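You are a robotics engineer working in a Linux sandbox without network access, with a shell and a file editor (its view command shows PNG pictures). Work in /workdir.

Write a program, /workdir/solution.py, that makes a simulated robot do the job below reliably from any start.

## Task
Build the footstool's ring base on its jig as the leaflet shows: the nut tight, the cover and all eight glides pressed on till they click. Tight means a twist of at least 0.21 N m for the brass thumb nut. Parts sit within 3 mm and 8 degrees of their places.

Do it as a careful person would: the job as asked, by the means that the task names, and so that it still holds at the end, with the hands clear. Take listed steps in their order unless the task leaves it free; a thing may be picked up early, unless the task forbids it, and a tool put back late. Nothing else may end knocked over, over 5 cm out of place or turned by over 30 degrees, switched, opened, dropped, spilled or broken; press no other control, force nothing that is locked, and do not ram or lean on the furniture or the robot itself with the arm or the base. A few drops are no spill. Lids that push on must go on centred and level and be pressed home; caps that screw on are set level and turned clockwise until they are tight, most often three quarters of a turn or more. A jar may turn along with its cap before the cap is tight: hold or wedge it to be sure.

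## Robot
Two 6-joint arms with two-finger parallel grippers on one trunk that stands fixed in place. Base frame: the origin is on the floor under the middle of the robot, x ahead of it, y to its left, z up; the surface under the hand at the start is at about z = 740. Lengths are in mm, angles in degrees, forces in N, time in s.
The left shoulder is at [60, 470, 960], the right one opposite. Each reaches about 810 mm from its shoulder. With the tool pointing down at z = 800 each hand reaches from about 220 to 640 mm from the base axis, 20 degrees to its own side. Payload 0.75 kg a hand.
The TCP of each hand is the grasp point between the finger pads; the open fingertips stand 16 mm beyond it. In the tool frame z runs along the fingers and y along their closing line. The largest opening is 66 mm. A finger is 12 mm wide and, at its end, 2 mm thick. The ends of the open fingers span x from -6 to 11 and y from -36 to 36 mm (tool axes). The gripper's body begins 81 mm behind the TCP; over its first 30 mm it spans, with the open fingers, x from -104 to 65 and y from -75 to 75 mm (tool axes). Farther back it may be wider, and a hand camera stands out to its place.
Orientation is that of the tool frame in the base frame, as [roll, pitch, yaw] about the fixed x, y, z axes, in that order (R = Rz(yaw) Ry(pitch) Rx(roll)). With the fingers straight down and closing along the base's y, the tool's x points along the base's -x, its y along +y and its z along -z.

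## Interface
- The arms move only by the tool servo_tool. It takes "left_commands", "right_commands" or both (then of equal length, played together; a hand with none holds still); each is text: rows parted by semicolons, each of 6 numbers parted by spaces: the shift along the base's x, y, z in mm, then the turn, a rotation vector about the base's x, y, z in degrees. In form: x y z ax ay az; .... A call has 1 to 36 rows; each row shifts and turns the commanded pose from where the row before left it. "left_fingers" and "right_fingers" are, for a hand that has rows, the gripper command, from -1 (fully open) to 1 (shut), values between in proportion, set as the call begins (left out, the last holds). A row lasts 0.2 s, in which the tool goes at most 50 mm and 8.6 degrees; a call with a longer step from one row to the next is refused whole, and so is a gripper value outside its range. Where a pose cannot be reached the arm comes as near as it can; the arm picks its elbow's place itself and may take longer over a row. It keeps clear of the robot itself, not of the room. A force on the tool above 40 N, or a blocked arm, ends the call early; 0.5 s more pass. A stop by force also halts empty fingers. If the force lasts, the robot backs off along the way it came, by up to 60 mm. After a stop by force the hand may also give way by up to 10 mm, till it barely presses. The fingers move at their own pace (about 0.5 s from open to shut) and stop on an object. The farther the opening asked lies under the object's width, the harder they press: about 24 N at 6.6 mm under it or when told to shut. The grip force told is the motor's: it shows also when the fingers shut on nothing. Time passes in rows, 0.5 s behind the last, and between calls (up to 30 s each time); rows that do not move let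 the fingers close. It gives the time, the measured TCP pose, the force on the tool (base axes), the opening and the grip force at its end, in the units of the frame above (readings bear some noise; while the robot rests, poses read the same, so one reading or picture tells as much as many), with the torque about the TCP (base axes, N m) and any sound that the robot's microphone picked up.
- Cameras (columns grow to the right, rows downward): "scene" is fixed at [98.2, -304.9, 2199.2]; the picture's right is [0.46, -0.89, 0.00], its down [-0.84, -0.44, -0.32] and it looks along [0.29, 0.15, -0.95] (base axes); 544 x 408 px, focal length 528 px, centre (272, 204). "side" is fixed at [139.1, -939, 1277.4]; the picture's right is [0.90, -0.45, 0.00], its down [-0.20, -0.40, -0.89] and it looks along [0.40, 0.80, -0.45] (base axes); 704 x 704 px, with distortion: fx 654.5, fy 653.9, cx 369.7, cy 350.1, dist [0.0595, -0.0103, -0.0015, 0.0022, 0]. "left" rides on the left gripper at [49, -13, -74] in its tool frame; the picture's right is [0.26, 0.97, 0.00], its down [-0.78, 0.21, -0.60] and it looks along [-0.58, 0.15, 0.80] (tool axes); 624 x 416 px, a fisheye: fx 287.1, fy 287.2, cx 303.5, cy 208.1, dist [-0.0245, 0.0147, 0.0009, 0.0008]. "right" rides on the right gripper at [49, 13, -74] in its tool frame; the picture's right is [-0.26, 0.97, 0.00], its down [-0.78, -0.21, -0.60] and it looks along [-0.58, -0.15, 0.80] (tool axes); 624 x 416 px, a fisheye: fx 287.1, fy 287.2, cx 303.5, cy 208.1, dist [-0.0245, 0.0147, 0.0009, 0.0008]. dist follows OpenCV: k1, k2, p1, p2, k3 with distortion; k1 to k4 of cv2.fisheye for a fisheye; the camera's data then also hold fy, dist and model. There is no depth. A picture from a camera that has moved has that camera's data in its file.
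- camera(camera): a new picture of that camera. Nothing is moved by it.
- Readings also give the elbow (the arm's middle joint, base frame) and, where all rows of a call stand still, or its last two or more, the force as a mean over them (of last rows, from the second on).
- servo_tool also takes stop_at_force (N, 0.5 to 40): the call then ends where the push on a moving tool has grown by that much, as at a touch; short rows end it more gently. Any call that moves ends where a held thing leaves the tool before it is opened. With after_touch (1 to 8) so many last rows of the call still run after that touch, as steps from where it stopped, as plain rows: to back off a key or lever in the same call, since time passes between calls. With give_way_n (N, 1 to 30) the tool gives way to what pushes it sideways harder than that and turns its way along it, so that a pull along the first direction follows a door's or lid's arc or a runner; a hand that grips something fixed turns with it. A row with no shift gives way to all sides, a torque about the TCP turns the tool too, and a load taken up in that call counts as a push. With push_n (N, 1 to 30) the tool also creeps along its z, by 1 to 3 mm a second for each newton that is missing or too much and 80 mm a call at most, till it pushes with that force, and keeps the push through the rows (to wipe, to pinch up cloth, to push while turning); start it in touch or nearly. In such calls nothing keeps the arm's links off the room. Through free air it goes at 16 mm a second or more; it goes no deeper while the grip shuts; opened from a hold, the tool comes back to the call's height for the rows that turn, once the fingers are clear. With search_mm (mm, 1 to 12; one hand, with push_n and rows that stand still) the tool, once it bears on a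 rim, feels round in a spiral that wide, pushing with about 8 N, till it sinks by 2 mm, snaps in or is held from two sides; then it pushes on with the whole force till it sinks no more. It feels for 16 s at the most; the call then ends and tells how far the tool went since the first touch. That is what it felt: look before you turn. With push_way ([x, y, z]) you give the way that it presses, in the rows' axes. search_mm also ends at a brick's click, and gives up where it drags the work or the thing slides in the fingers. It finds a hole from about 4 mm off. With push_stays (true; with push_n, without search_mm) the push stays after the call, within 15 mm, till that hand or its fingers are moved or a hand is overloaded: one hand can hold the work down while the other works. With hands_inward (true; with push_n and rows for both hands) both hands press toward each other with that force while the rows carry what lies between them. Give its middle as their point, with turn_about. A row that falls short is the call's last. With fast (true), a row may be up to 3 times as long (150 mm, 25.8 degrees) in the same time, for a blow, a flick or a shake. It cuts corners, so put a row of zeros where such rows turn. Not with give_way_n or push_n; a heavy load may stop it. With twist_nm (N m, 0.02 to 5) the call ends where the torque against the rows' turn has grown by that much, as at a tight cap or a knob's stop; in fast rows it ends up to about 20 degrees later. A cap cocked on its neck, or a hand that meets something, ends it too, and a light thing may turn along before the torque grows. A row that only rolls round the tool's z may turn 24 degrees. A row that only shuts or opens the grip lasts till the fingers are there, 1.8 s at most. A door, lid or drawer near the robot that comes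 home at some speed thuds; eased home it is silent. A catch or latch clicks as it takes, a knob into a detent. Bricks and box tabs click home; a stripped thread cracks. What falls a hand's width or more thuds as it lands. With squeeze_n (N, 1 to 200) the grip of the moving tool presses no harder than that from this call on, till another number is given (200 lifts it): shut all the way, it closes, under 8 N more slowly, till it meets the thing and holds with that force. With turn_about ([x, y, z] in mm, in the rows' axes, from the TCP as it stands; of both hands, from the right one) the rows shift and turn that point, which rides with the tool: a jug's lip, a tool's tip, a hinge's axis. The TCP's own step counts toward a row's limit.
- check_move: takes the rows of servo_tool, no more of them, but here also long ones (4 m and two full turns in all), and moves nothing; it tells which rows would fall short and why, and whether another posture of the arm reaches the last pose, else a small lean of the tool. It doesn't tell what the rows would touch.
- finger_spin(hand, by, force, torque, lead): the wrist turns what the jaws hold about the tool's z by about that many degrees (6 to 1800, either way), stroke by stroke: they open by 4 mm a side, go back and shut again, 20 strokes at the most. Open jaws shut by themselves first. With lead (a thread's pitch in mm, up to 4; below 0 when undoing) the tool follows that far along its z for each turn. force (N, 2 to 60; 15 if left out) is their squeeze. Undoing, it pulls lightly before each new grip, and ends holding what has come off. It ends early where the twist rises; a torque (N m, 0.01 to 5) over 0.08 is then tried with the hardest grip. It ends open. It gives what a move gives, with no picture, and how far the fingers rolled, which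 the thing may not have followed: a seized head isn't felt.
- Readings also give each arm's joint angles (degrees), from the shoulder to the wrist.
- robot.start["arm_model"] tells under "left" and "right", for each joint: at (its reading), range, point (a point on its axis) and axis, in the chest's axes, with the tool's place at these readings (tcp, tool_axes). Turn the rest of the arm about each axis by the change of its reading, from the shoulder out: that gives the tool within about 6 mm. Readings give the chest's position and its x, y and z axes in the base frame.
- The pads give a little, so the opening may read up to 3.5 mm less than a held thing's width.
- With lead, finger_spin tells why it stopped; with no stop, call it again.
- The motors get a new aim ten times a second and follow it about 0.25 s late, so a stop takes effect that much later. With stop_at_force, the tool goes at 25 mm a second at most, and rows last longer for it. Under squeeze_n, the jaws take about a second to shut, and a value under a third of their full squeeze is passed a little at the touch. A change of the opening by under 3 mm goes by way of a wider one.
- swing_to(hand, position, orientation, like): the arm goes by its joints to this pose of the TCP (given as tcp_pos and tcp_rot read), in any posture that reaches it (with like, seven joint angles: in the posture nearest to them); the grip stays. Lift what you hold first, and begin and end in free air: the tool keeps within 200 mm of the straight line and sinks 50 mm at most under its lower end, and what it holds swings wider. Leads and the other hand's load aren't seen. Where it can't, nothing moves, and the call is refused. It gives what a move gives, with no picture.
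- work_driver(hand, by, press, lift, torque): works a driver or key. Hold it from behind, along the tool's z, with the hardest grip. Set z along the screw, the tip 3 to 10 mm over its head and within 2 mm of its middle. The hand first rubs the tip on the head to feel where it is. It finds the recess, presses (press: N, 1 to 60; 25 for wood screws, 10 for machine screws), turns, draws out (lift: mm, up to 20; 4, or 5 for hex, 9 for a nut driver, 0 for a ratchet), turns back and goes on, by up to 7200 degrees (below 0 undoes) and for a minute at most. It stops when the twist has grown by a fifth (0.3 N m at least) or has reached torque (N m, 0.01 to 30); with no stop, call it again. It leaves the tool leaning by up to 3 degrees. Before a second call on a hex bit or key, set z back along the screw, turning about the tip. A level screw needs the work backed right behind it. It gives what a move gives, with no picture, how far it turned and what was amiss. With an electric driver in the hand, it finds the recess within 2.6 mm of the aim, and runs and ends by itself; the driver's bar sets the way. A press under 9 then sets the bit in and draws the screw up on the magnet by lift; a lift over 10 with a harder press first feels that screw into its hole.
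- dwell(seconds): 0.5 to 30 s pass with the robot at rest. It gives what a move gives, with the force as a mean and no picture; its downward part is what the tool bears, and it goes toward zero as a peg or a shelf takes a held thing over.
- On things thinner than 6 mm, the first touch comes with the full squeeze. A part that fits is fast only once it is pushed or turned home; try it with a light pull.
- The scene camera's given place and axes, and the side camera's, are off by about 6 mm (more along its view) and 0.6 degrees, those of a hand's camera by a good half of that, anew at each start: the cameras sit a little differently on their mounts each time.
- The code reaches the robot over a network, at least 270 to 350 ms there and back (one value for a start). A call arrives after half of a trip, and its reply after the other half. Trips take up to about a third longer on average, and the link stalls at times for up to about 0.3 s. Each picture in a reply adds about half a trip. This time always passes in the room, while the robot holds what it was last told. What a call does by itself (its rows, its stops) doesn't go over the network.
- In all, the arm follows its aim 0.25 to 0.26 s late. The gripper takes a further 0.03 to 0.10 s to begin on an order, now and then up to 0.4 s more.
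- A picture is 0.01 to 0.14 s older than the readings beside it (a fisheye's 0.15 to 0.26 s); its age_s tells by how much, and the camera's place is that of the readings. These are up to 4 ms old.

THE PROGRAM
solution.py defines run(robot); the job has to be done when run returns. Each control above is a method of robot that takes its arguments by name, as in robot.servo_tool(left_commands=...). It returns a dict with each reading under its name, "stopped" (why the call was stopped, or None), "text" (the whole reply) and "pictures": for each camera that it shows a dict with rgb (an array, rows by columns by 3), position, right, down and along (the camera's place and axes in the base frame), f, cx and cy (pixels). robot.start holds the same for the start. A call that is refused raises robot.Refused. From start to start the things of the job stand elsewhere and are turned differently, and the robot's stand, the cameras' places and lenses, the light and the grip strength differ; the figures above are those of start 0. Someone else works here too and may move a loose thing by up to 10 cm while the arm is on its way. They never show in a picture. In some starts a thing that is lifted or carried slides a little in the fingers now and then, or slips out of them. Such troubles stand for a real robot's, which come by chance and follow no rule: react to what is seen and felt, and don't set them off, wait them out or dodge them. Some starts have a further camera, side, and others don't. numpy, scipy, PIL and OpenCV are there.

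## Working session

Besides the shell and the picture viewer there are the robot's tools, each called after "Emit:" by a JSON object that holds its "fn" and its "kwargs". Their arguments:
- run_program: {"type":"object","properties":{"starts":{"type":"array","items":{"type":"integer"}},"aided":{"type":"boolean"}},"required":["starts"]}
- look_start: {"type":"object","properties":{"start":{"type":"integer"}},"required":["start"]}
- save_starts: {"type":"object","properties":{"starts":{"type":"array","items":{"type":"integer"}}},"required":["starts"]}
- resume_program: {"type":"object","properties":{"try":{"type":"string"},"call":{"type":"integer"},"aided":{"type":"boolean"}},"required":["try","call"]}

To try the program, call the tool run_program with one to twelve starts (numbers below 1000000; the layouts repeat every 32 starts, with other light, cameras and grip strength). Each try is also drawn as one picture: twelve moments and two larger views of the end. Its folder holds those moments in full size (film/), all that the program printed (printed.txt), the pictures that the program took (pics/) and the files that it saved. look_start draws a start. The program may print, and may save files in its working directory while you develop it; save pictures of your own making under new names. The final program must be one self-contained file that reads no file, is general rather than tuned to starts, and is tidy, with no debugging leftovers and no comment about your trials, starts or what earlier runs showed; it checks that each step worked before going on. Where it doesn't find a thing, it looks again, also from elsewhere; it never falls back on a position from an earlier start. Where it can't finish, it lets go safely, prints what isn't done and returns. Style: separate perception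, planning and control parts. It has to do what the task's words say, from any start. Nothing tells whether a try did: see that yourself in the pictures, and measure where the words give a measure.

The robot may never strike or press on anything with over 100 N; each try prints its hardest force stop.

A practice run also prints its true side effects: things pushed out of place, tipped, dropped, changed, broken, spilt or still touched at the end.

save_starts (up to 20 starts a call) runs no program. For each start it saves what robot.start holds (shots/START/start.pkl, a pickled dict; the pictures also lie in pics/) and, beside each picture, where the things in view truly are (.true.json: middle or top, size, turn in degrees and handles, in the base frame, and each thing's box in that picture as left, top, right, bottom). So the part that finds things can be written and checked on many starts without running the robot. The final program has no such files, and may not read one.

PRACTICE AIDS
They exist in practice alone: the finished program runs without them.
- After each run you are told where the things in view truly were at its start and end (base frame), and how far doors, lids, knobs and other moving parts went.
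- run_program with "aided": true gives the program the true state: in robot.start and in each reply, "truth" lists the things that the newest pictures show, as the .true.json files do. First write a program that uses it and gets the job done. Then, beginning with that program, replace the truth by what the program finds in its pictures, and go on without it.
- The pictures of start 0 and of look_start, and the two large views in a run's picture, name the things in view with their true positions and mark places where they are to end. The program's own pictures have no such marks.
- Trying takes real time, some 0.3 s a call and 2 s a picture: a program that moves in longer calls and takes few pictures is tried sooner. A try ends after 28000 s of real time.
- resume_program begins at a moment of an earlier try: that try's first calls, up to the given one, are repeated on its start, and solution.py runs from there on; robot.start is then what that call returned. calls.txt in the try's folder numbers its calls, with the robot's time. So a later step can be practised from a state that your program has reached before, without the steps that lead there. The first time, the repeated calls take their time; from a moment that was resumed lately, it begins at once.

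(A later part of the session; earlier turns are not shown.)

Emit:
{"fn": "run_program", "kwargs": {"starts": [114,115,116,117,118,119]}}

```text
start 114: the program ran to its end; ended at 1228 s after 537 calls; force stops 0; side effects: none; picture: runs/042_start114/film.png
truly, at the start (base frame, mm): stool leg middle [307.0, 461.0, 755.0], turned 109.0 degrees; stool leg middle [409.0, 423.0, 782.0], turned -90.0 degrees; stool leg middle [466.0, 482.0, 759.0], turned 97.0 degrees; stool leg middle [591.0, 421.0, 749.0], turned -79.0 degrees; stool hub middle [538.0, -103.0, 783.0], turned -171.0 degrees; clamp disc middle [547.0, -231.0, 759.0], turned -90.0 degrees; brass thumb nut middle [484.0, -178.0, 755.0], turned -145.0 degrees; hub cover middle [318.0, -79.0, 757.0], turned -69.0 degrees; ring glide middle [439.0, -371.0, 747.0], turned 34.0 degrees; ring glide middle [544.0, -169.0, 756.0], turned 2.0 degrees; ring glide middle [268.0, 14.0, 747.0], turned -127.0 degrees; ring glide middle [266.0, -61.0, 747.0], turned 75.0 degrees; ring glide middle [292.0, -232.0, 747.0], turned 124.0 degrees; ring glide middle [301.0, -157.0, 752.0], turned -101.0 degrees; ring glide middle [310.0, -319.0, 747.0], turned -144.0 degrees; ring glide middle [425.0, -249.0, 756.0], turned -70.0 degrees
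truly, at the end (base frame, mm): stool leg middle [404.0, 65.0, 820.0], turned -135.0 degrees; stool leg middle [405.0, 184.0, 820.0], turned 136.0 degrees; stool leg middle [524.0, 184.0, 820.0], turned 46.0 degrees; stool leg middle [524.0, 64.0, 820.0], turned -45.0 degrees; stool hub middle [464.0, 124.0, 789.0], turned 178.0 degrees; clamp disc middle [465.0, 124.0, 809.0], turned -90.0 degrees; brass thumb nut middle [464.0, 124.0, 819.0], turned -180.0 degrees; hub cover middle [464.0, 124.0, 824.0], turned 80.0 degrees; ring glide middle [464.0, 269.0, 853.0], turned 91.0 degrees; ring glide middle [567.0, 227.0, 853.0], turned -116.0 degrees; ring glide middle [361.0, 227.0, 853.0], turned -96.0 degrees; ring glide middle [361.0, 21.0, 853.0], turned -89.0 degrees; ring glide middle [319.0, 124.0, 853.0], turned 32.0 degrees; ring glide middle [609.0, 124.0, 853.0], turned -28.0 degrees; ring glide middle [464.0, -21.0, 853.0], turned 26.0 degrees; ring glide middle [567.0, 21.0, 853.0], turned -33.0 degrees
The ring base is built: the nut took 0.33 N m, and 9 caps clicked home.

start 115: the program ran to its end; ended at 1442 s after 641 calls; force stops 0; side effects: none; picture: runs/042_start115/film.png
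truly, at the start (base frame, mm): stool leg middle [331.0, 260.0, 750.0], turned 161.0 degrees; stool leg middle [402.0, 431.0, 759.0], turned 88.0 degrees; stool leg middle [490.0, 469.0, 753.0], turned -88.0 degrees; stool leg middle [602.0, 396.0, 752.0], turned 97.0 degrees; stool hub middle [462.0, -182.0, 783.0], turned -3.0 degrees; clamp disc middle [547.0, -281.0, 759.0], turned -90.0 degrees; brass thumb nut middle [689.0, -262.0, 746.0], turned -111.0 degrees; hub cover middle [489.0, -406.0, 750.0], turned -111.0 degrees; ring glide middle [266.0, -110.0, 747.0], turned -29.0 degrees; ring glide middle [280.0, -161.0, 747.0], turned 11.0 degrees; ring glide middle [626.0, -175.0, 747.0], turned 171.0 degrees; ring glide middle [653.0, -318.0, 747.0], turned -77.0 degrees; ring glide middle [629.0, -246.0, 747.0], turned -43.0 degrees; ring glide middle [325.0, -248.0, 756.0], turned -85.0 degrees; ring glide middle [562.0, -179.0, 756.0], turned 152.0 degrees; ring glide middle [359.0, -115.0, 747.0], turned -93.0 degrees
truly, at the end (base frame, mm): stool leg middle [404.0, 134.0, 820.0], turned 135.0 degrees; stool leg middle [524.0, 134.0, 820.0], turned 45.0 degrees; stool leg middle [404.0, 14.0, 820.0], turned -134.0 degrees; stool leg middle [523.0, 14.0, 820.0], turned -44.0 degrees; stool hub middle [464.0, 74.0, 789.0], turned -2.0 degrees; clamp disc middle [463.0, 74.0, 809.0], turned 23.0 degrees; brass thumb nut middle [464.0, 74.0, 819.0], turned -99.0 degrees; hub cover middle [464.0, 74.0, 824.0], turned 1.0 degrees; ring glide middle [361.0, -28.0, 853.0], turned 162.0 degrees; ring glide middle [319.0, 74.0, 853.0], turned -40.0 degrees; ring glide middle [566.0, 177.0, 853.0], turned -129.0 degrees; ring glide middle [609.0, 74.0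, 853.0], turned -2.0 degrees; ring glide middle [464.0, 219.0, 853.0], turned -61.0 degrees; ring glide middle [464.0, -71.0, 853.0], turned -167.0 degrees; ring glide middle [361.0, 177.0, 853.0], turned -117.0 degrees; ring glide middle [567.0, -28.0, 853.0], turned -112.0 degrees
The ring base is built: the nut took 0.44 N m, and 9 caps clicked home.

start 116: the program ran to its end; ended at 1472 s after 671 calls; force stops 0; side effects: none; picture: runs/042_start116/film.png
truly, at the start (base frame, mm): stool leg middle [410.0, 326.0, 756.0], turned 79.0 degrees; stool leg middle [502.0, 272.0, 782.0], turned -89.0 degrees; stool leg middle [562.0, 273.0, 782.0], turned -89.0 degrees; stool leg middle [622.0, 273.0, 782.0], turned -89.0 degrees; stool hub middle [665.0, -259.0, 783.0], turned 83.0 degrees; clamp disc middle [647.0, -381.0, 759.0], turned -90.0 degrees; brass thumb nut middle [368.0, -234.0, 746.0], turned 0.0 degrees; hub cover middle [508.0, -397.0, 759.0], turned -121.0 degrees; ring glide middle [443.0, -338.0, 756.0], turned 178.0 degrees; ring glide middle [387.0, -342.0, 747.0], turned 92.0 degrees; ring glide middle [423.0, -493.0, 747.0], turned -111.0 degrees; ring glide middle [629.0, -435.0, 756.0], turned -93.0 degrees; ring glide middle [587.0, -358.0, 756.0], turned 134.0 degrees; ring glide middle [651.0, -490.0, 747.0], turned -154.0 degrees; ring glide middle [599.0, -229.0, 756.0], turned -173.0 degrees; ring glide middle [534.0, -461.0, 747.0], turned 69.0 degrees
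truly, at the end (base frame, mm): stool leg middle [628.0, 20.0, 820.0], turned 41.0 degrees; stool leg middle [509.0, 30.0, 820.0], turned 131.0 degrees; stool leg middle [618.0, -99.0, 820.0], turned -50.0 degrees; stool leg middle [500.0, -89.0, 820.0], turned -139.0 degrees; stool hub middle [564.0, -35.0, 789.0], turned 84.0 degrees; clamp disc middle [564.0, -34.0, 809.0], turned -55.0 degrees; brass thumb nut middle [564.0, -35.0, 819.0], turned -9.0 degrees; hub cover middle [564.0, -35.0, 824.0], turned 82.0 degrees; ring glide middle [454.0, -129.0, 853.0], turned -156.0 degrees; ring glide middle [419.0, -23.0, 853.0], turned 49.0 degrees; ring glide middle [708.0, -46.0, 853.0], turned 161.0 degrees; ring glide middle [469.0, 76.0, 853.0], turned 61.0 degrees; ring glide middle [658.0, -145.0, 853.0], turned 38.0 degrees; ring glide middle [674.0, 60.0, 853.0], turned 24.0 degrees; ring glide middle [552.0, -179.0, 853.0], turned -161.0 degrees; ring glide middle [575.0, 110.0, 853.0], turned 84.0 degrees
The ring base is built: the nut took 0.31 N m, and 9 caps clicked home.

start 117: the program ran to its end; ended at 1423 s after 603 calls; force stops 0; side effects: none; picture: runs/042_start117/film.png
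truly, at the start (base frame, mm): stool leg middle [352.0, 400.0, 782.0], turned -95.0 degrees; stool leg middle [287.0, 366.0, 749.0], turned -97.0 degrees; stool leg middle [474.0, 495.0, 750.0], turned -174.0 degrees; stool leg middle [602.0, 405.0, 749.0], turned -94.0 degrees; stool hub middle [674.0, -244.0, 774.0], turned -153.0 degrees; clamp disc middle [547.0, -281.0, 759.0], turned -90.0 degrees; brass thumb nut middle [542.0, -384.0, 746.0], turned -102.0 degrees; hub cover middle [281.0, -144.0, 750.0], turned -61.0 degrees; ring glide middle [367.0, -169.0, 756.0], turned 158.0 degrees; ring glide middle [377.0, -313.0, 756.0], turned 180.0 degrees; ring glide middle [492.0, -244.0, 756.0], turned -108.0 degrees; ring glide middle [481.0, -400.0, 747.0], turned -73.0 degrees; ring glide middle [500.0, -180.0, 756.0], turned 91.0 degrees; ring glide middle [425.0, -404.0, 747.0], turned -6.0 degrees; ring glide middle [376.0, -370.0, 747.0], turned -127.0 degrees; ring glide middle [446.0, -130.0, 756.0], turned 166.0 degrees
truly, at the end (base frame, mm): stool leg middle [404.0, 134.0, 820.0], turned 135.0 degrees; stool leg middle [524.0, 133.0, 820.0], turned 45.0 degrees; stool leg middle [523.0, 14.0, 820.0], turned -45.0 degrees; stool leg middle [404.0, 14.0, 820.0], turned -135.0 degrees; stool hub middle [464.0, 74.0, 789.0], turned -92.0 degrees; clamp disc middle [463.0, 74.0, 809.0], turned 32.0 degrees; brass thumb nut middle [464.0, 74.0, 819.0], turned -166.0 degrees; hub cover middle [464.0, 74.0, 824.0], turned 168.0 degrees; ring glide middle [464.0, -71.0, 853.0], turned -13.0 degrees; ring glide middle [361.0, -29.0, 853.0], turned -38.0 degrees; ring glide middle [361.0, 177.0, 853.0], turned 21.0 degrees; ring glide middle [567.0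, 177.0, 853.0], turned 44.0 degrees; ring glide middle [319.0, 74.0, 853.0], turned 84.0 degrees; ring glide middle [609.0, 74.0, 853.0], turned 58.0 degrees; ring glide middle [567.0, -29.0, 853.0], turned -127.0 degrees; ring glide middle [464.0, 219.0, 853.0], turned 124.0 degrees
The ring base is built: the nut took 0.33 N m, and 9 caps clicked home.

start 118: the program ran to its end; ended at 1618 s after 678 calls; force stops 0; side effects: none; picture: runs/042_start118/film.png
truly, at the start (base frame, mm): stool leg middle [324.0, 337.0, 749.0], turned -89.0 degrees; stool leg middle [405.0, 440.0, 782.0], turned -79.0 degrees; stool leg middle [515.0, 429.0, 782.0], turned -91.0 degrees; stool leg middle [600.0, 448.0, 782.0], turned -88.0 degrees; stool hub middle [672.0, -152.0, 779.0], turned 75.0 degrees; clamp disc middle [597.0, -231.0, 759.0], turned -90.0 degrees; brass thumb nut middle [563.0, -134.0, 755.0], turned -128.0 degrees; hub cover middle [458.0, -325.0, 750.0], turned -54.0 degrees; ring glide middle [375.0, -223.0, 756.0], turned 75.0 degrees; ring glide middle [550.0, -321.0, 747.0], turned -141.0 degrees; ring glide middle [345.0, -316.0, 747.0], turned 112.0 degrees; ring glide middle [486.0, -238.0, 756.0], turned -55.0 degrees; ring glide middle [465.0, -152.0, 756.0], turned 148.0 degrees; ring glide middle [428.0, -219.0, 756.0], turned -66.0 degrees; ring glide middle [329.0, -129.0, 747.0], turned 21.0 degrees; ring glide middle [398.0, -334.0, 747.0], turned 74.0 degrees
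truly, at the end (base frame, mm): stool leg middle [573.0, 64.0, 820.0], turned -45.0 degrees; stool leg middle [454.0, 184.0, 820.0], turned 135.0 degrees; stool leg middle [454.0, 65.0, 820.0], turned -135.0 degrees; stool leg middle [574.0, 184.0, 820.0], turned 45.0 degrees; stool hub middle [514.0, 124.0, 789.0], turned 88.0 degrees; clamp disc middle [514.0, 124.0, 809.0], turned 58.0 degrees; brass thumb nut middle [514.0, 124.0, 819.0], turned -148.0 degrees; hub cover middle [514.0, 124.0, 824.0], turned 60.0 degrees; ring glide middle [411.0, 22.0, 853.0], turned -37.0 degrees; ring glide middle [617.0, 22.0, 853.0], turned -133.0 degrees; ring glide middle [616.0, 227.0, 853.0], turned 168.0 degrees; ring glide middle [411.0, 227.0, 853.0], turned -42.0 degrees; ring glide middle [369.0, 124.0, 853.0], turned 128.0 degrees; ring glide middle [514.0, -21.0, 853.0], turned 15.0 degrees; ring glide middle [514.0, 269.0, 853.0], turned 159.0 degrees; ring glide middle [659.0, 124.0, 853.0], turned 74.0 degrees
The ring base is built: the nut took 0.31 N m, and 9 caps clicked home.

start 119: the program ran to its end; ended at 1576 s after 685 calls; force stops 0; side effects: none; picture: runs/042_start119/film.png
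truly, at the start (base frame, mm): stool leg middle [448.0, 307.0, 784.0], turned -86.0 degrees; stool leg middle [511.0, 413.0, 758.0], turned -175.0 degrees; stool leg middle [380.0, 295.0, 749.0], turned -91.0 degrees; stool leg middle [697.0, 344.0, 752.0], turned -136.0 degrees; stool hub middle [607.0, -412.0, 780.0], turned 116.0 degrees; clamp disc middle [597.0, -331.0, 759.0], turned -90.0 degrees; brass thumb nut middle [320.0, -249.0, 746.0], turned 28.0 degrees; hub cover middle [632.0, -208.0, 759.0], turned -85.0 degrees; ring glide middle [427.0, -285.0, 756.0], turned 24.0 degrees; ring glide middle [318.0, 56.0, 747.0], turned -106.0 degrees; ring glide middle [366.0, -420.0, 747.0], turned 1.0 degrees; ring glide middle [519.0, -183.0, 756.0], turned -80.0 degrees; ring glide middle [315.0, -170.0, 747.0], turned -33.0 degrees; ring glide middle [473.0, -474.0, 747.0], turned -87.0 degrees; ring glide middle [425.0, -462.0, 747.0], turned -44.0 degrees; ring glide middle [518.0, -428.0, 747.0], turned 167.0 degrees
truly, at the end (base frame, mm): stool leg middle [452.0, 84.0, 820.0], turned 138.0 degrees; stool leg middle [571.0, 90.0, 820.0], turned 48.0 degrees; stool leg middle [457.0, -35.0, 820.0], turned -132.0 degrees; stool leg middle [576.0, -30.0, 820.0], turned -42.0 degrees; stool hub middle [514.0, 27.0, 789.0], turned -89.0 degrees; clamp disc middle [515.0, 28.0, 809.0], turned -88.0 degrees; brass thumb nut middle [514.0, 27.0, 819.0], turned 173.0 degrees; hub cover middle [514.0, 27.0, 824.0], turned -98.0 degrees; ring glide middle [416.0, -80.0, 853.0], turned 29.0 degrees; ring glide middle [408.0, 125.0, 853.0], turned -13.0 degrees; ring glide middle [370.0, 21.0, 853.0], turned -57.0 degrees; ring glide middle [659.0, 33.0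, 853.0], turned -140.0 degrees; ring glide middle [521.0, -118.0, 853.0], turned -112.0 degrees; ring glide middle [621.0, -71.0, 853.0], turned -138.0 degrees; ring glide middle [613.0, 134.0, 853.0], turned -30.0 degrees; ring glide middle [508.0, 172.0, 853.0], turned 149.0 degrees
The ring base is built: the nut took 0.34 N m, and 9 caps clicked home.
```

Emit:
{"fn": "run_program", "kwargs": {"starts": [120,121,122,123,124,125]}}

```text
start 120: the program ran to its end; ended at 1287 s after 559 calls; force stops 0; side effects: none; picture: runs/043_start120/film.png
truly, at the start (base frame, mm): stool leg middle [349.0, 373.0, 782.0], turned -90.0 degrees; stool leg middle [409.0, 373.0, 782.0], turned -90.0 degrees; stool leg middle [474.0, 465.0, 753.0], turned -99.0 degrees; stool leg middle [307.0, 418.0, 755.0], turned 93.0 degrees; stool hub middle [693.0, -188.0, 774.0], turned 101.0 degrees; clamp disc middle [547.0, -281.0, 759.0], turned -90.0 degrees; brass thumb nut middle [476.0, -429.0, 746.0], turned 25.0 degrees; hub cover middle [377.0, -371.0, 750.0], turned -73.0 degrees; ring glide middle [266.0, 80.0, 747.0], turned 166.0 degrees; ring glide middle [482.0, -369.0, 747.0], turned 85.0 degrees; ring glide middle [288.0, -234.0, 747.0], turned 109.0 degrees; ring glide middle [717.0, -260.0, 747.0], turned 32.0 degrees; ring glide middle [572.0, -174.0, 756.0], turned 82.0 degrees; ring glide middle [311.0, -376.0, 747.0], turned 124.0 degrees; ring glide middle [365.0, -244.0, 756.0], turned -36.0 degrees; ring glide middle [429.0, -245.0, 756.0], turned -66.0 degrees
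truly, at the end (base frame, mm): stool leg middle [405.0, 134.0, 820.0], turned 136.0 degrees; stool leg middle [524.0, 134.0, 820.0], turned 45.0 degrees; stool leg middle [524.0, 14.0, 820.0], turned -45.0 degrees; stool leg middle [404.0, 15.0, 820.0], turned -135.0 degrees; stool hub middle [464.0, 74.0, 789.0], turned 88.0 degrees; clamp disc middle [464.0, 74.0, 809.0], turned -99.0 degrees; brass thumb nut middle [464.0, 74.0, 819.0], turned 130.0 degrees; hub cover middle [464.0, 74.0, 824.0], turned 25.0 degrees; ring glide middle [361.0, 177.0, 853.0], turned 146.0 degrees; ring glide middle [464.0, 219.0, 853.0], turned 34.0 degrees; ring glide middle [464.0, -71.0, 853.0], turned 39.0 degrees; ring glide middle [609.0, 74.0, 853.0], turned 67.0 degrees; ring glide middle [567.0, 177.0, 853.0], turned 1.0 degrees; ring glide middle [319.0, 74.0, 853.0], turned -89.0 degrees; ring glide middle [362.0, -28.0, 853.0], turned 151.0 degrees; ring glide middle [567.0, -28.0, 853.0], turned 27.0 degrees
The ring base is built: the nut took 0.31 N m, and 9 caps clicked home.

start 121: the program ran to its end; ended at 1323 s after 589 calls; force stops 0; side effects: none; picture: runs/043_start121/film.png
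truly, at the start (base frame, mm): stool leg middle [274.0, 343.0, 749.0], turned 93.0 degrees; stool leg middle [409.0, 373.0, 782.0], turned -90.0 degrees; stool leg middle [619.0, 388.0, 750.0], turned -84.0 degrees; stool leg middle [488.0, 393.0, 782.0], turned -66.0 degrees; stool hub middle [455.0, -280.0, 783.0], turned -179.0 degrees; clamp disc middle [547.0, -281.0, 759.0], turned -90.0 degrees; brass thumb nut middle [282.0, -276.0, 746.0], turned 74.0 degrees; hub cover middle [434.0, -397.0, 750.0], turned -125.0 degrees; ring glide middle [546.0, -179.0, 756.0], turned -11.0 degrees; ring glide middle [543.0, -387.0, 747.0], turned -48.0 degrees; ring glide middle [294.0, -229.0, 747.0], turned -2.0 degrees; ring glide middle [351.0, -227.0, 756.0], turned -163.0 degrees; ring glide middle [270.0, -126.0, 747.0], turned 66.0 degrees; ring glide middle [281.0, -176.0, 747.0], turned 44.0 degrees; ring glide middle [475.0, -210.0, 756.0], turned -21.0 degrees; ring glide middle [330.0, -164.0, 756.0], turned 163.0 degrees
truly, at the end (base frame, mm): stool leg middle [523.0, 134.0, 820.0], turned 45.0 degrees; stool leg middle [404.0, 133.0, 820.0], turned 136.0 degrees; stool leg middle [523.0, 14.0, 820.0], turned -44.0 degrees; stool leg middle [405.0, 14.0, 820.0], turned -135.0 degrees; stool hub middle [464.0, 74.0, 789.0], turned 178.0 degrees; clamp disc middle [463.0, 73.0, 809.0], turned 24.0 degrees; brass thumb nut middle [464.0, 74.0, 819.0], turned -84.0 degrees; hub cover middle [464.0, 74.0, 824.0], turned -49.0 degrees; ring glide middle [464.0, 219.0, 853.0], turned -54.0 degrees; ring glide middle [567.0, 176.0, 853.0], turned -52.0 degrees; ring glide middle [567.0, -29.0, 853.0], turned -159.0 degrees; ring glide middle [319.0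, 74.0, 853.0], turned -81.0 degrees; ring glide middle [361.0, -29.0, 853.0], turned 39.0 degrees; ring glide middle [464.0, -71.0, 853.0], turned -68.0 degrees; ring glide middle [361.0, 176.0, 853.0], turned 2.0 degrees; ring glide middle [609.0, 74.0, 853.0], turned -38.0 degrees
The ring base is built: the nut took 0.33 N m, and 9 caps clicked home.

start 122: the program ran to its end; ended at 1550 s after 676 calls; force stops 0; side effects: none; picture: runs/043_start122/film.png
truly, at the start (base frame, mm): stool leg middle [428.0, 334.0, 782.0], turned -108.0 degrees; stool leg middle [622.0, 401.0, 757.0], turned -52.0 degrees; stool leg middle [519.0, 323.0, 782.0], turned -90.0 degrees; stool leg middle [672.0, 310.0, 752.0], turned 159.0 degrees; stool hub middle [658.0, -242.0, 780.0], turned 61.0 degrees; clamp disc middle [597.0, -331.0, 759.0], turned -90.0 degrees; brass thumb nut middle [461.0, -285.0, 755.0], turned -34.0 degrees; hub cover middle [362.0, -246.0, 759.0], turned -164.0 degrees; ring glide middle [593.0, -467.0, 747.0], turned 42.0 degrees; ring glide middle [442.0, -217.0, 756.0], turned 39.0 degrees; ring glide middle [335.0, -380.0, 747.0], turned -21.0 degrees; ring glide middle [438.0, -409.0, 747.0], turned -130.0 degrees; ring glide middle [673.0, -336.0, 747.0], turned 168.0 degrees; ring glide middle [532.0, -380.0, 756.0], turned 115.0 degrees; ring glide middle [385.0, -414.0, 747.0], turned 22.0 degrees; ring glide middle [658.0, -412.0, 747.0], turned 158.0 degrees
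truly, at the end (base frame, mm): stool leg middle [455.0, 87.0, 820.0], turned 137.0 degrees; stool leg middle [578.0, -28.0, 820.0], turned -43.0 degrees; stool leg middle [574.0, 92.0, 820.0], turned 47.0 degrees; stool leg middle [459.0, -32.0, 820.0], turned -133.0 degrees; stool hub middle [516.0, 30.0, 789.0], turned 91.0 degrees; clamp disc middle [517.0, 31.0, 809.0], turned -86.0 degrees; brass thumb nut middle [516.0, 30.0, 819.0], turned -111.0 degrees; hub cover middle [516.0, 30.0, 824.0], turned 81.0 degrees; ring glide middle [411.0, 129.0, 853.0], turned 178.0 degrees; ring glide middle [521.0, -115.0, 853.0], turned -9.0 degrees; ring glide middle [417.0, -76.0, 853.0], turned -5.0 degrees; ring glide middle [622.0, -69.0, 853.0], turned 168.0 degrees; ring glide middle [512.0, 175.0, 853.0], turned -158.0 degrees; ring glide middle [371.0, 25.0, 853.0], turned 70.0 degrees; ring glide middle [616.0, 136.0, 853.0], turned -65.0 degrees; ring glide middle [661.0, 35.0, 853.0], turned 166.0 degrees
The ring base is built: the nut took 0.33 N m, and 9 caps clicked home.

start 123: the program ran to its end; ended at 1353 s after 599 calls; force stops 0; side effects: none; picture: runs/043_start123/film.png
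truly, at the start (base frame, mm): stool leg middle [298.0, 435.0, 750.0], turned 69.0 degrees; stool leg middle [403.0, 381.0, 782.0], turned -90.0 degrees; stool leg middle [469.0, 472.0, 760.0], turned 78.0 degrees; stool leg middle [604.0, 382.0, 749.0], turned 94.0 degrees; stool hub middle [547.0, -181.0, 783.0], turned -90.0 degrees; clamp disc middle [547.0, -281.0, 759.0], turned -90.0 degrees; brass thumb nut middle [483.0, -262.0, 755.0], turned 56.0 degrees; hub cover middle [313.0, -190.0, 759.0], turned -1.0 degrees; ring glide middle [417.0, -326.0, 756.0], turned 13.0 degrees; ring glide middle [503.0, -379.0, 747.0], turned 99.0 degrees; ring glide middle [264.0, -95.0, 747.0], turned -113.0 degrees; ring glide middle [369.0, -392.0, 747.0], turned 175.0 degrees; ring glide middle [483.0, -127.0, 756.0], turned -54.0 degrees; ring glide middle [276.0, -250.0, 747.0], turned -127.0 degrees; ring glide middle [655.0, -276.0, 747.0], turned -159.0 degrees; ring glide middle [642.0, -188.0, 747.0], turned -41.0 degrees
truly, at the end (base frame, mm): stool leg middle [404.0, 15.0, 820.0], turned -135.0 degrees; stool leg middle [404.0, 134.0, 820.0], turned 135.0 degrees; stool leg middle [523.0, 134.0, 820.0], turned 45.0 degrees; stool leg middle [523.0, 15.0, 820.0], turned -44.0 degrees; stool hub middle [464.0, 74.0, 789.0], turned -91.0 degrees; clamp disc middle [464.0, 74.0, 809.0], turned 26.0 degrees; brass thumb nut middle [464.0, 74.0, 819.0], turned -37.0 degrees; hub cover middle [464.0, 74.0, 824.0], turned 114.0 degrees; ring glide middle [319.0, 74.0, 853.0], turned -55.0 degrees; ring glide middle [464.0, 219.0, 853.0], turned 10.0 degrees; ring glide middle [362.0, -28.0, 853.0], turned 89.0 degrees; ring glide middle [567.0, -28.0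, 853.0], turned 147.0 degrees; ring glide middle [361.0, 177.0, 853.0], turned 19.0 degrees; ring glide middle [464.0, -71.0, 853.0], turned 108.0 degrees; ring glide middle [609.0, 74.0, 853.0], turned -154.0 degrees; ring glide middle [567.0, 177.0, 853.0], turned 72.0 degrees
The ring base is built: the nut took 0.32 N m, and 9 caps clicked home.

start 124: the program ran to its end; ended at 1437 s after 640 calls; force stops 0; side effects: none; picture: runs/043_start124/film.png
truly, at the start (base frame, mm): stool leg middle [347.0, 480.0, 782.0], turned -92.0 degrees; stool leg middle [407.0, 478.0, 782.0], turned -92.0 degrees; stool leg middle [470.0, 563.0, 754.0], turned -101.0 degrees; stool leg middle [601.0, 467.0, 755.0], turned -43.0 degrees; stool hub middle [323.0, -276.0, 774.0], turned 117.0 degrees; clamp disc middle [547.0, -181.0, 759.0], turned -90.0 degrees; brass thumb nut middle [560.0, -306.0, 746.0], turned 32.0 degrees; hub cover middle [434.0, -288.0, 750.0], turned -135.0 degrees; ring glide middle [294.0, -129.0, 747.0], turned -137.0 degrees; ring glide middle [579.0, -112.0, 756.0], turned 110.0 degrees; ring glide middle [266.0, -8.0, 747.0], turned -68.0 degrees; ring glide middle [624.0, -240.0, 747.0], turned -89.0 degrees; ring glide middle [288.0, -51.0, 747.0], turned -148.0 degrees; ring glide middle [463.0, -29.0, 756.0], turned 156.0 degrees; ring glide middle [337.0, -28.0, 756.0], turned 166.0 degrees; ring glide middle [359.0, -111.0, 756.0], turned -79.0 degrees
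truly, at the end (base frame, mm): stool leg middle [405.0, 234.0, 820.0], turned 135.0 degrees; stool leg middle [405.0, 115.0, 820.0], turned -135.0 degrees; stool leg middle [524.0, 233.0, 820.0], turned 45.0 degrees; stool leg middle [523.0, 114.0, 820.0], turned -45.0 degrees; stool hub middle [464.0, 174.0, 789.0], turned -2.0 degrees; clamp disc middle [464.0, 174.0, 809.0], turned 3.0 degrees; brass thumb nut middle [464.0, 174.0, 819.0], turned -42.0 degrees; hub cover middle [464.0, 174.0, 824.0], turned -132.0 degrees; ring glide middle [464.0, 29.0, 853.0], turned 71.0 degrees; ring glide middle [567.0, 276.0, 853.0], turned 71.0 degrees; ring glide middle [362.0, 277.0, 853.0], turned -98.0 degrees; ring glide middle [609.0, 174.0, 853.0], turned -35.0 degrees; ring glide middle [464.0, 319.0, 853.0], turned -151.0 degrees; ring glide middle [567.0, 71.0, 853.0], turned 71.0 degrees; ring glide middle [319.0, 174.0, 853.0], turned -47.0 degrees; ring glide middle [362.0, 71.0, 853.0], turned -1.0 degrees
The ring base is built: the nut took 0.31 N m, and 9 caps clicked home.

start 125: the program ran to its end; ended at 1389 s after 629 calls; force stops 0; side effects: none; picture: runs/043_start125/film.png
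truly, at the start (base frame, mm): stool leg middle [399.0, 404.0, 760.0], turned 96.0 degrees; stool leg middle [459.0, 323.0, 782.0], turned -90.0 degrees; stool leg middle [556.0, 352.0, 781.0], turned -99.0 degrees; stool leg middle [655.0, 358.0, 749.0], turned -90.0 degrees; stool hub middle [744.0, -319.0, 774.0], turned 20.0 degrees; clamp disc middle [597.0, -331.0, 759.0], turned -90.0 degrees; brass thumb nut middle [480.0, -196.0, 755.0], turned -176.0 degrees; hub cover middle [321.0, -200.0, 750.0], turned 0.0 degrees; ring glide middle [482.0, -422.0, 747.0], turned -146.0 degrees; ring glide middle [371.0, -414.0, 747.0], turned -84.0 degrees; ring glide middle [505.0, -480.0, 747.0], turned -116.0 degrees; ring glide middle [421.0, -454.0, 747.0], turned -173.0 degrees; ring glide middle [575.0, -252.0, 756.0], turned -163.0 degrees; ring glide middle [431.0, -178.0, 756.0], turned -165.0 degrees; ring glide middle [324.0, -286.0, 747.0], turned 68.0 degrees; ring glide middle [430.0, -250.0, 756.0], turned -141.0 degrees
truly, at the end (base frame, mm): stool leg middle [571.0, 90.0, 820.0], turned 48.0 degrees; stool leg middle [453.0, 86.0, 820.0], turned 138.0 degrees; stool leg middle [457.0, -34.0, 820.0], turned -133.0 degrees; stool leg middle [575.0, -29.0, 820.0], turned -43.0 degrees; stool hub middle [514.0, 28.0, 789.0], turned 91.0 degrees; clamp disc middle [515.0, 28.0, 809.0], turned -87.0 degrees; brass thumb nut middle [514.0, 28.0, 819.0], turned 129.0 degrees; hub cover middle [514.0, 28.0, 824.0], turned 121.0 degrees; ring glide middle [408.0, 127.0, 853.0], turned -129.0 degrees; ring glide middle [519.0, -117.0, 853.0], turned -142.0 degrees; ring glide middle [509.0, 173.0, 853.0], turned -128.0 degrees; ring glide middle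 [620.0, -70.0, 853.0], turned 151.0 degrees; ring glide middle [659.0, 34.0, 853.0], turned -83.0 degrees; ring glide middle [415.0, -78.0, 853.0], turned -130.0 degrees; ring glide middle [613.0, 135.0, 853.0], turned 19.0 degrees; ring glide middle [369.0, 23.0, 853.0], turned 48.0 degrees
The ring base is built: the nut took 0.33 N m, and 9 caps clicked home.
```

```bash
cd /workdir && md5sum solution.py && wc -l solution.py && python3 -c "import ast;ast.parse(open('solution.py').read());print('parses')" && grep -n -E "open\(|pickle|np\.load|imread|imwrite|truth|\.save\(" solution.py | head; ls; ls runs 2>/dev/null | tail -5
```

```text
918ae25eb6966c0cb0fd5eb3b8bc291f  solution.py
3023 solution.py
parses
__pycache__
ba.py
build.py
cal.py
cfg.txt
core.py
d_exp.py
d_survey.py
d_trace.py
det.py
devlib.py
drops.py
dv.py
ed.py
fa.py
fc.py
fc2.py
fing.py
ins.py
jl.py
jv.py
log.pkl
mont.py
mt.py
nutplot.py
o1
o1.txt
o2
o2.txt
ortho.py
pics
plan.py
pr.sh
runs
sf.py
shots
sim.py
solution.py
sp.py
src
src_bak035
start0
t.py
t2.py
tr.py
trace.txt
tt.sh
v
vis.py
x1.py
x_nut.py
x_press.py
xlib.py
043_start121
043_start122
043_start123
043_start124
043_start125
```

```bash
cd /workdir && for d in runs/042_* runs/043_*; do echo "== $d"; tail -n 4 $d/printed.txt; done; ls runs/043_start125
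```

```text
== runs/042_start114
The ring base is built: the nut took 0.33 N m, and 9 caps clicked home.
== runs/042_start115
The ring base is built: the nut took 0.44 N m, and 9 caps clicked home.
== runs/042_start116
The ring base is built: the nut took 0.31 N m, and 9 caps clicked home.
== runs/042_start117
The ring base is built: the nut took 0.33 N m, and 9 caps clicked home.
== runs/042_start118
The ring base is built: the nut took 0.31 N m, and 9 caps clicked home.
== runs/042_start119
The ring base is built: the nut took 0.34 N m, and 9 caps clicked home.
== runs/043_start120
The ring base is built: the nut took 0.31 N m, and 9 caps clicked home.
== runs/043_start121
The ring base is built: the nut took 0.33 N m, and 9 caps clicked home.
== runs/043_start122
The ring base is built: the nut took 0.33 N m, and 9 caps clicked home.
== runs/043_start123
The ring base is built: the nut took 0.32 N m, and 9 caps clicked home.
== runs/043_start124
The ring base is built: the nut took 0.31 N m, and 9 caps clicked home.
== runs/043_start125
The ring base is built: the nut took 0.33 N m, and 9 caps clicked home.
calls.txt
film
film.png
pics
printed.txt
solution.py
```

View /workdir/runs/043_start125/film.png

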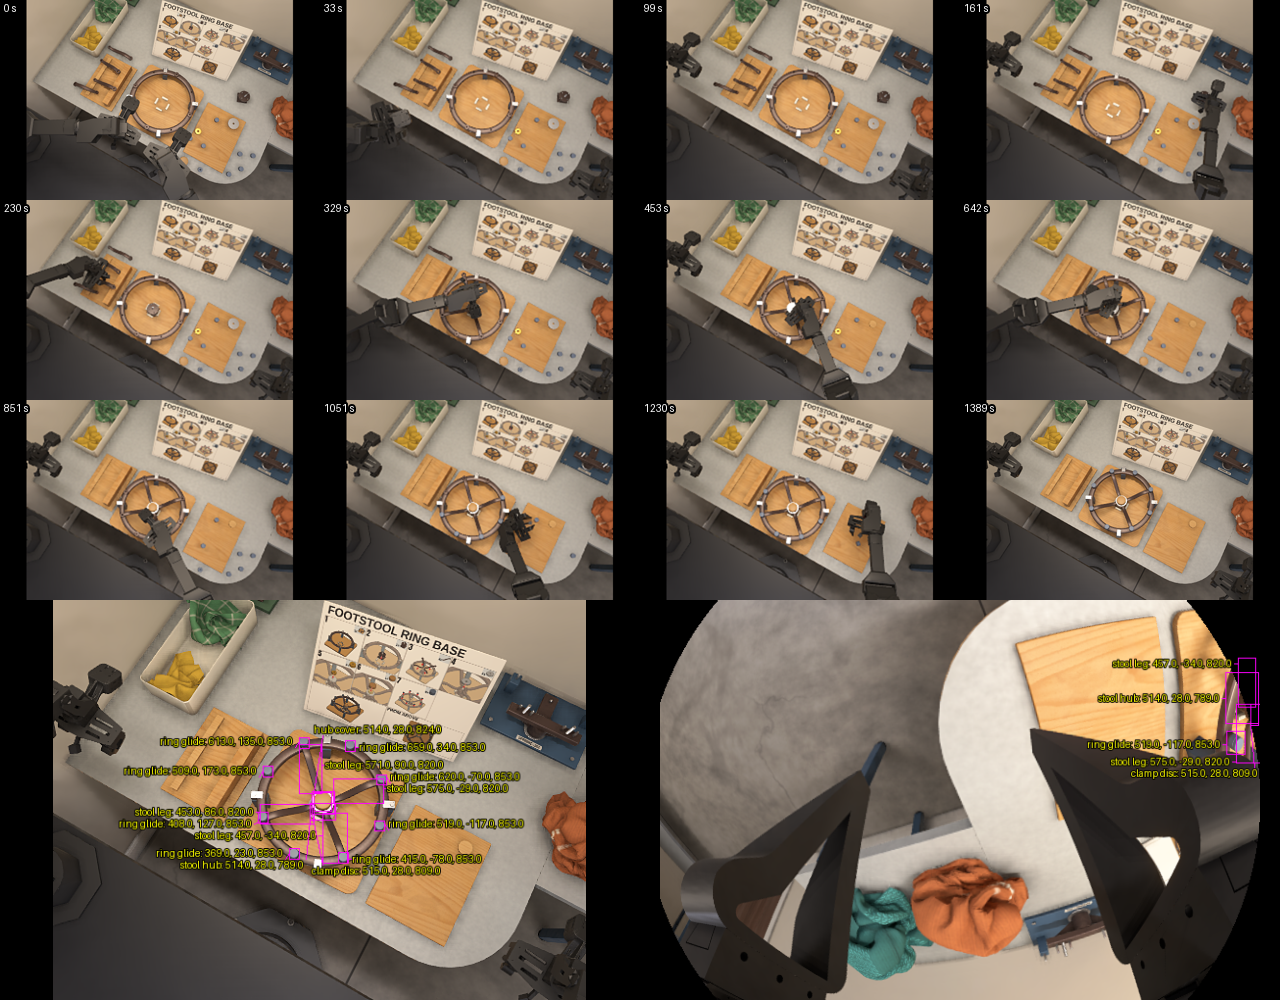

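```bash
cd /workdir && head -n 12 runs/043_start125/calls.txt | cut -c1-300; wc -l runs/04[23]_*/calls.txt; for d in runs/042_* runs/043_*; do echo "== $d $(md5sum < $d/solution.py | cut -c1-8)"; grep -i -E "slip|left the|leaves|thud|drop|fell|lost" $d/calls.txt | cut -c1-200 | head -5; done
```

```text
1 3.8 s servo_tool
2 7.6 s servo_tool
3 7.9 s camera
4 10.6 s servo_tool
5 11.0 s camera
6 14.0 s servo_tool
7 14.3 s camera
8 16.9 s servo_tool
9 17.3 s camera
10 20.0 s servo_tool
11 20.4 s camera
12 23.5 s servo_tool
   537 runs/042_start114/calls.txt
   641 runs/042_start115/calls.txt
   671 runs/042_start116/calls.txt
   603 runs/042_start117/calls.txt
   678 runs/042_start118/calls.txt
   685 runs/042_start119/calls.txt
   559 runs/043_start120/calls.txt
   589 runs/043_start121/calls.txt
   676 runs/043_start122/calls.txt
   599 runs/043_start123/calls.txt
   640 runs/043_start124/calls.txt
   629 runs/043_start125/calls.txt
  7507 total
== runs/042_start114 918ae25e
== runs/042_start115 918ae25e
== runs/042_start116 918ae25e
== runs/042_start117 918ae25e
== runs/042_start118 918ae25e
== runs/042_start119 918ae25e
== runs/043_start120 918ae25e
== runs/043_start121 918ae25e
== runs/043_start122 918ae25e
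== runs/043_start123 918ae25e
== runs/043_start124 918ae25e
== runs/043_start125 918ae25e
```

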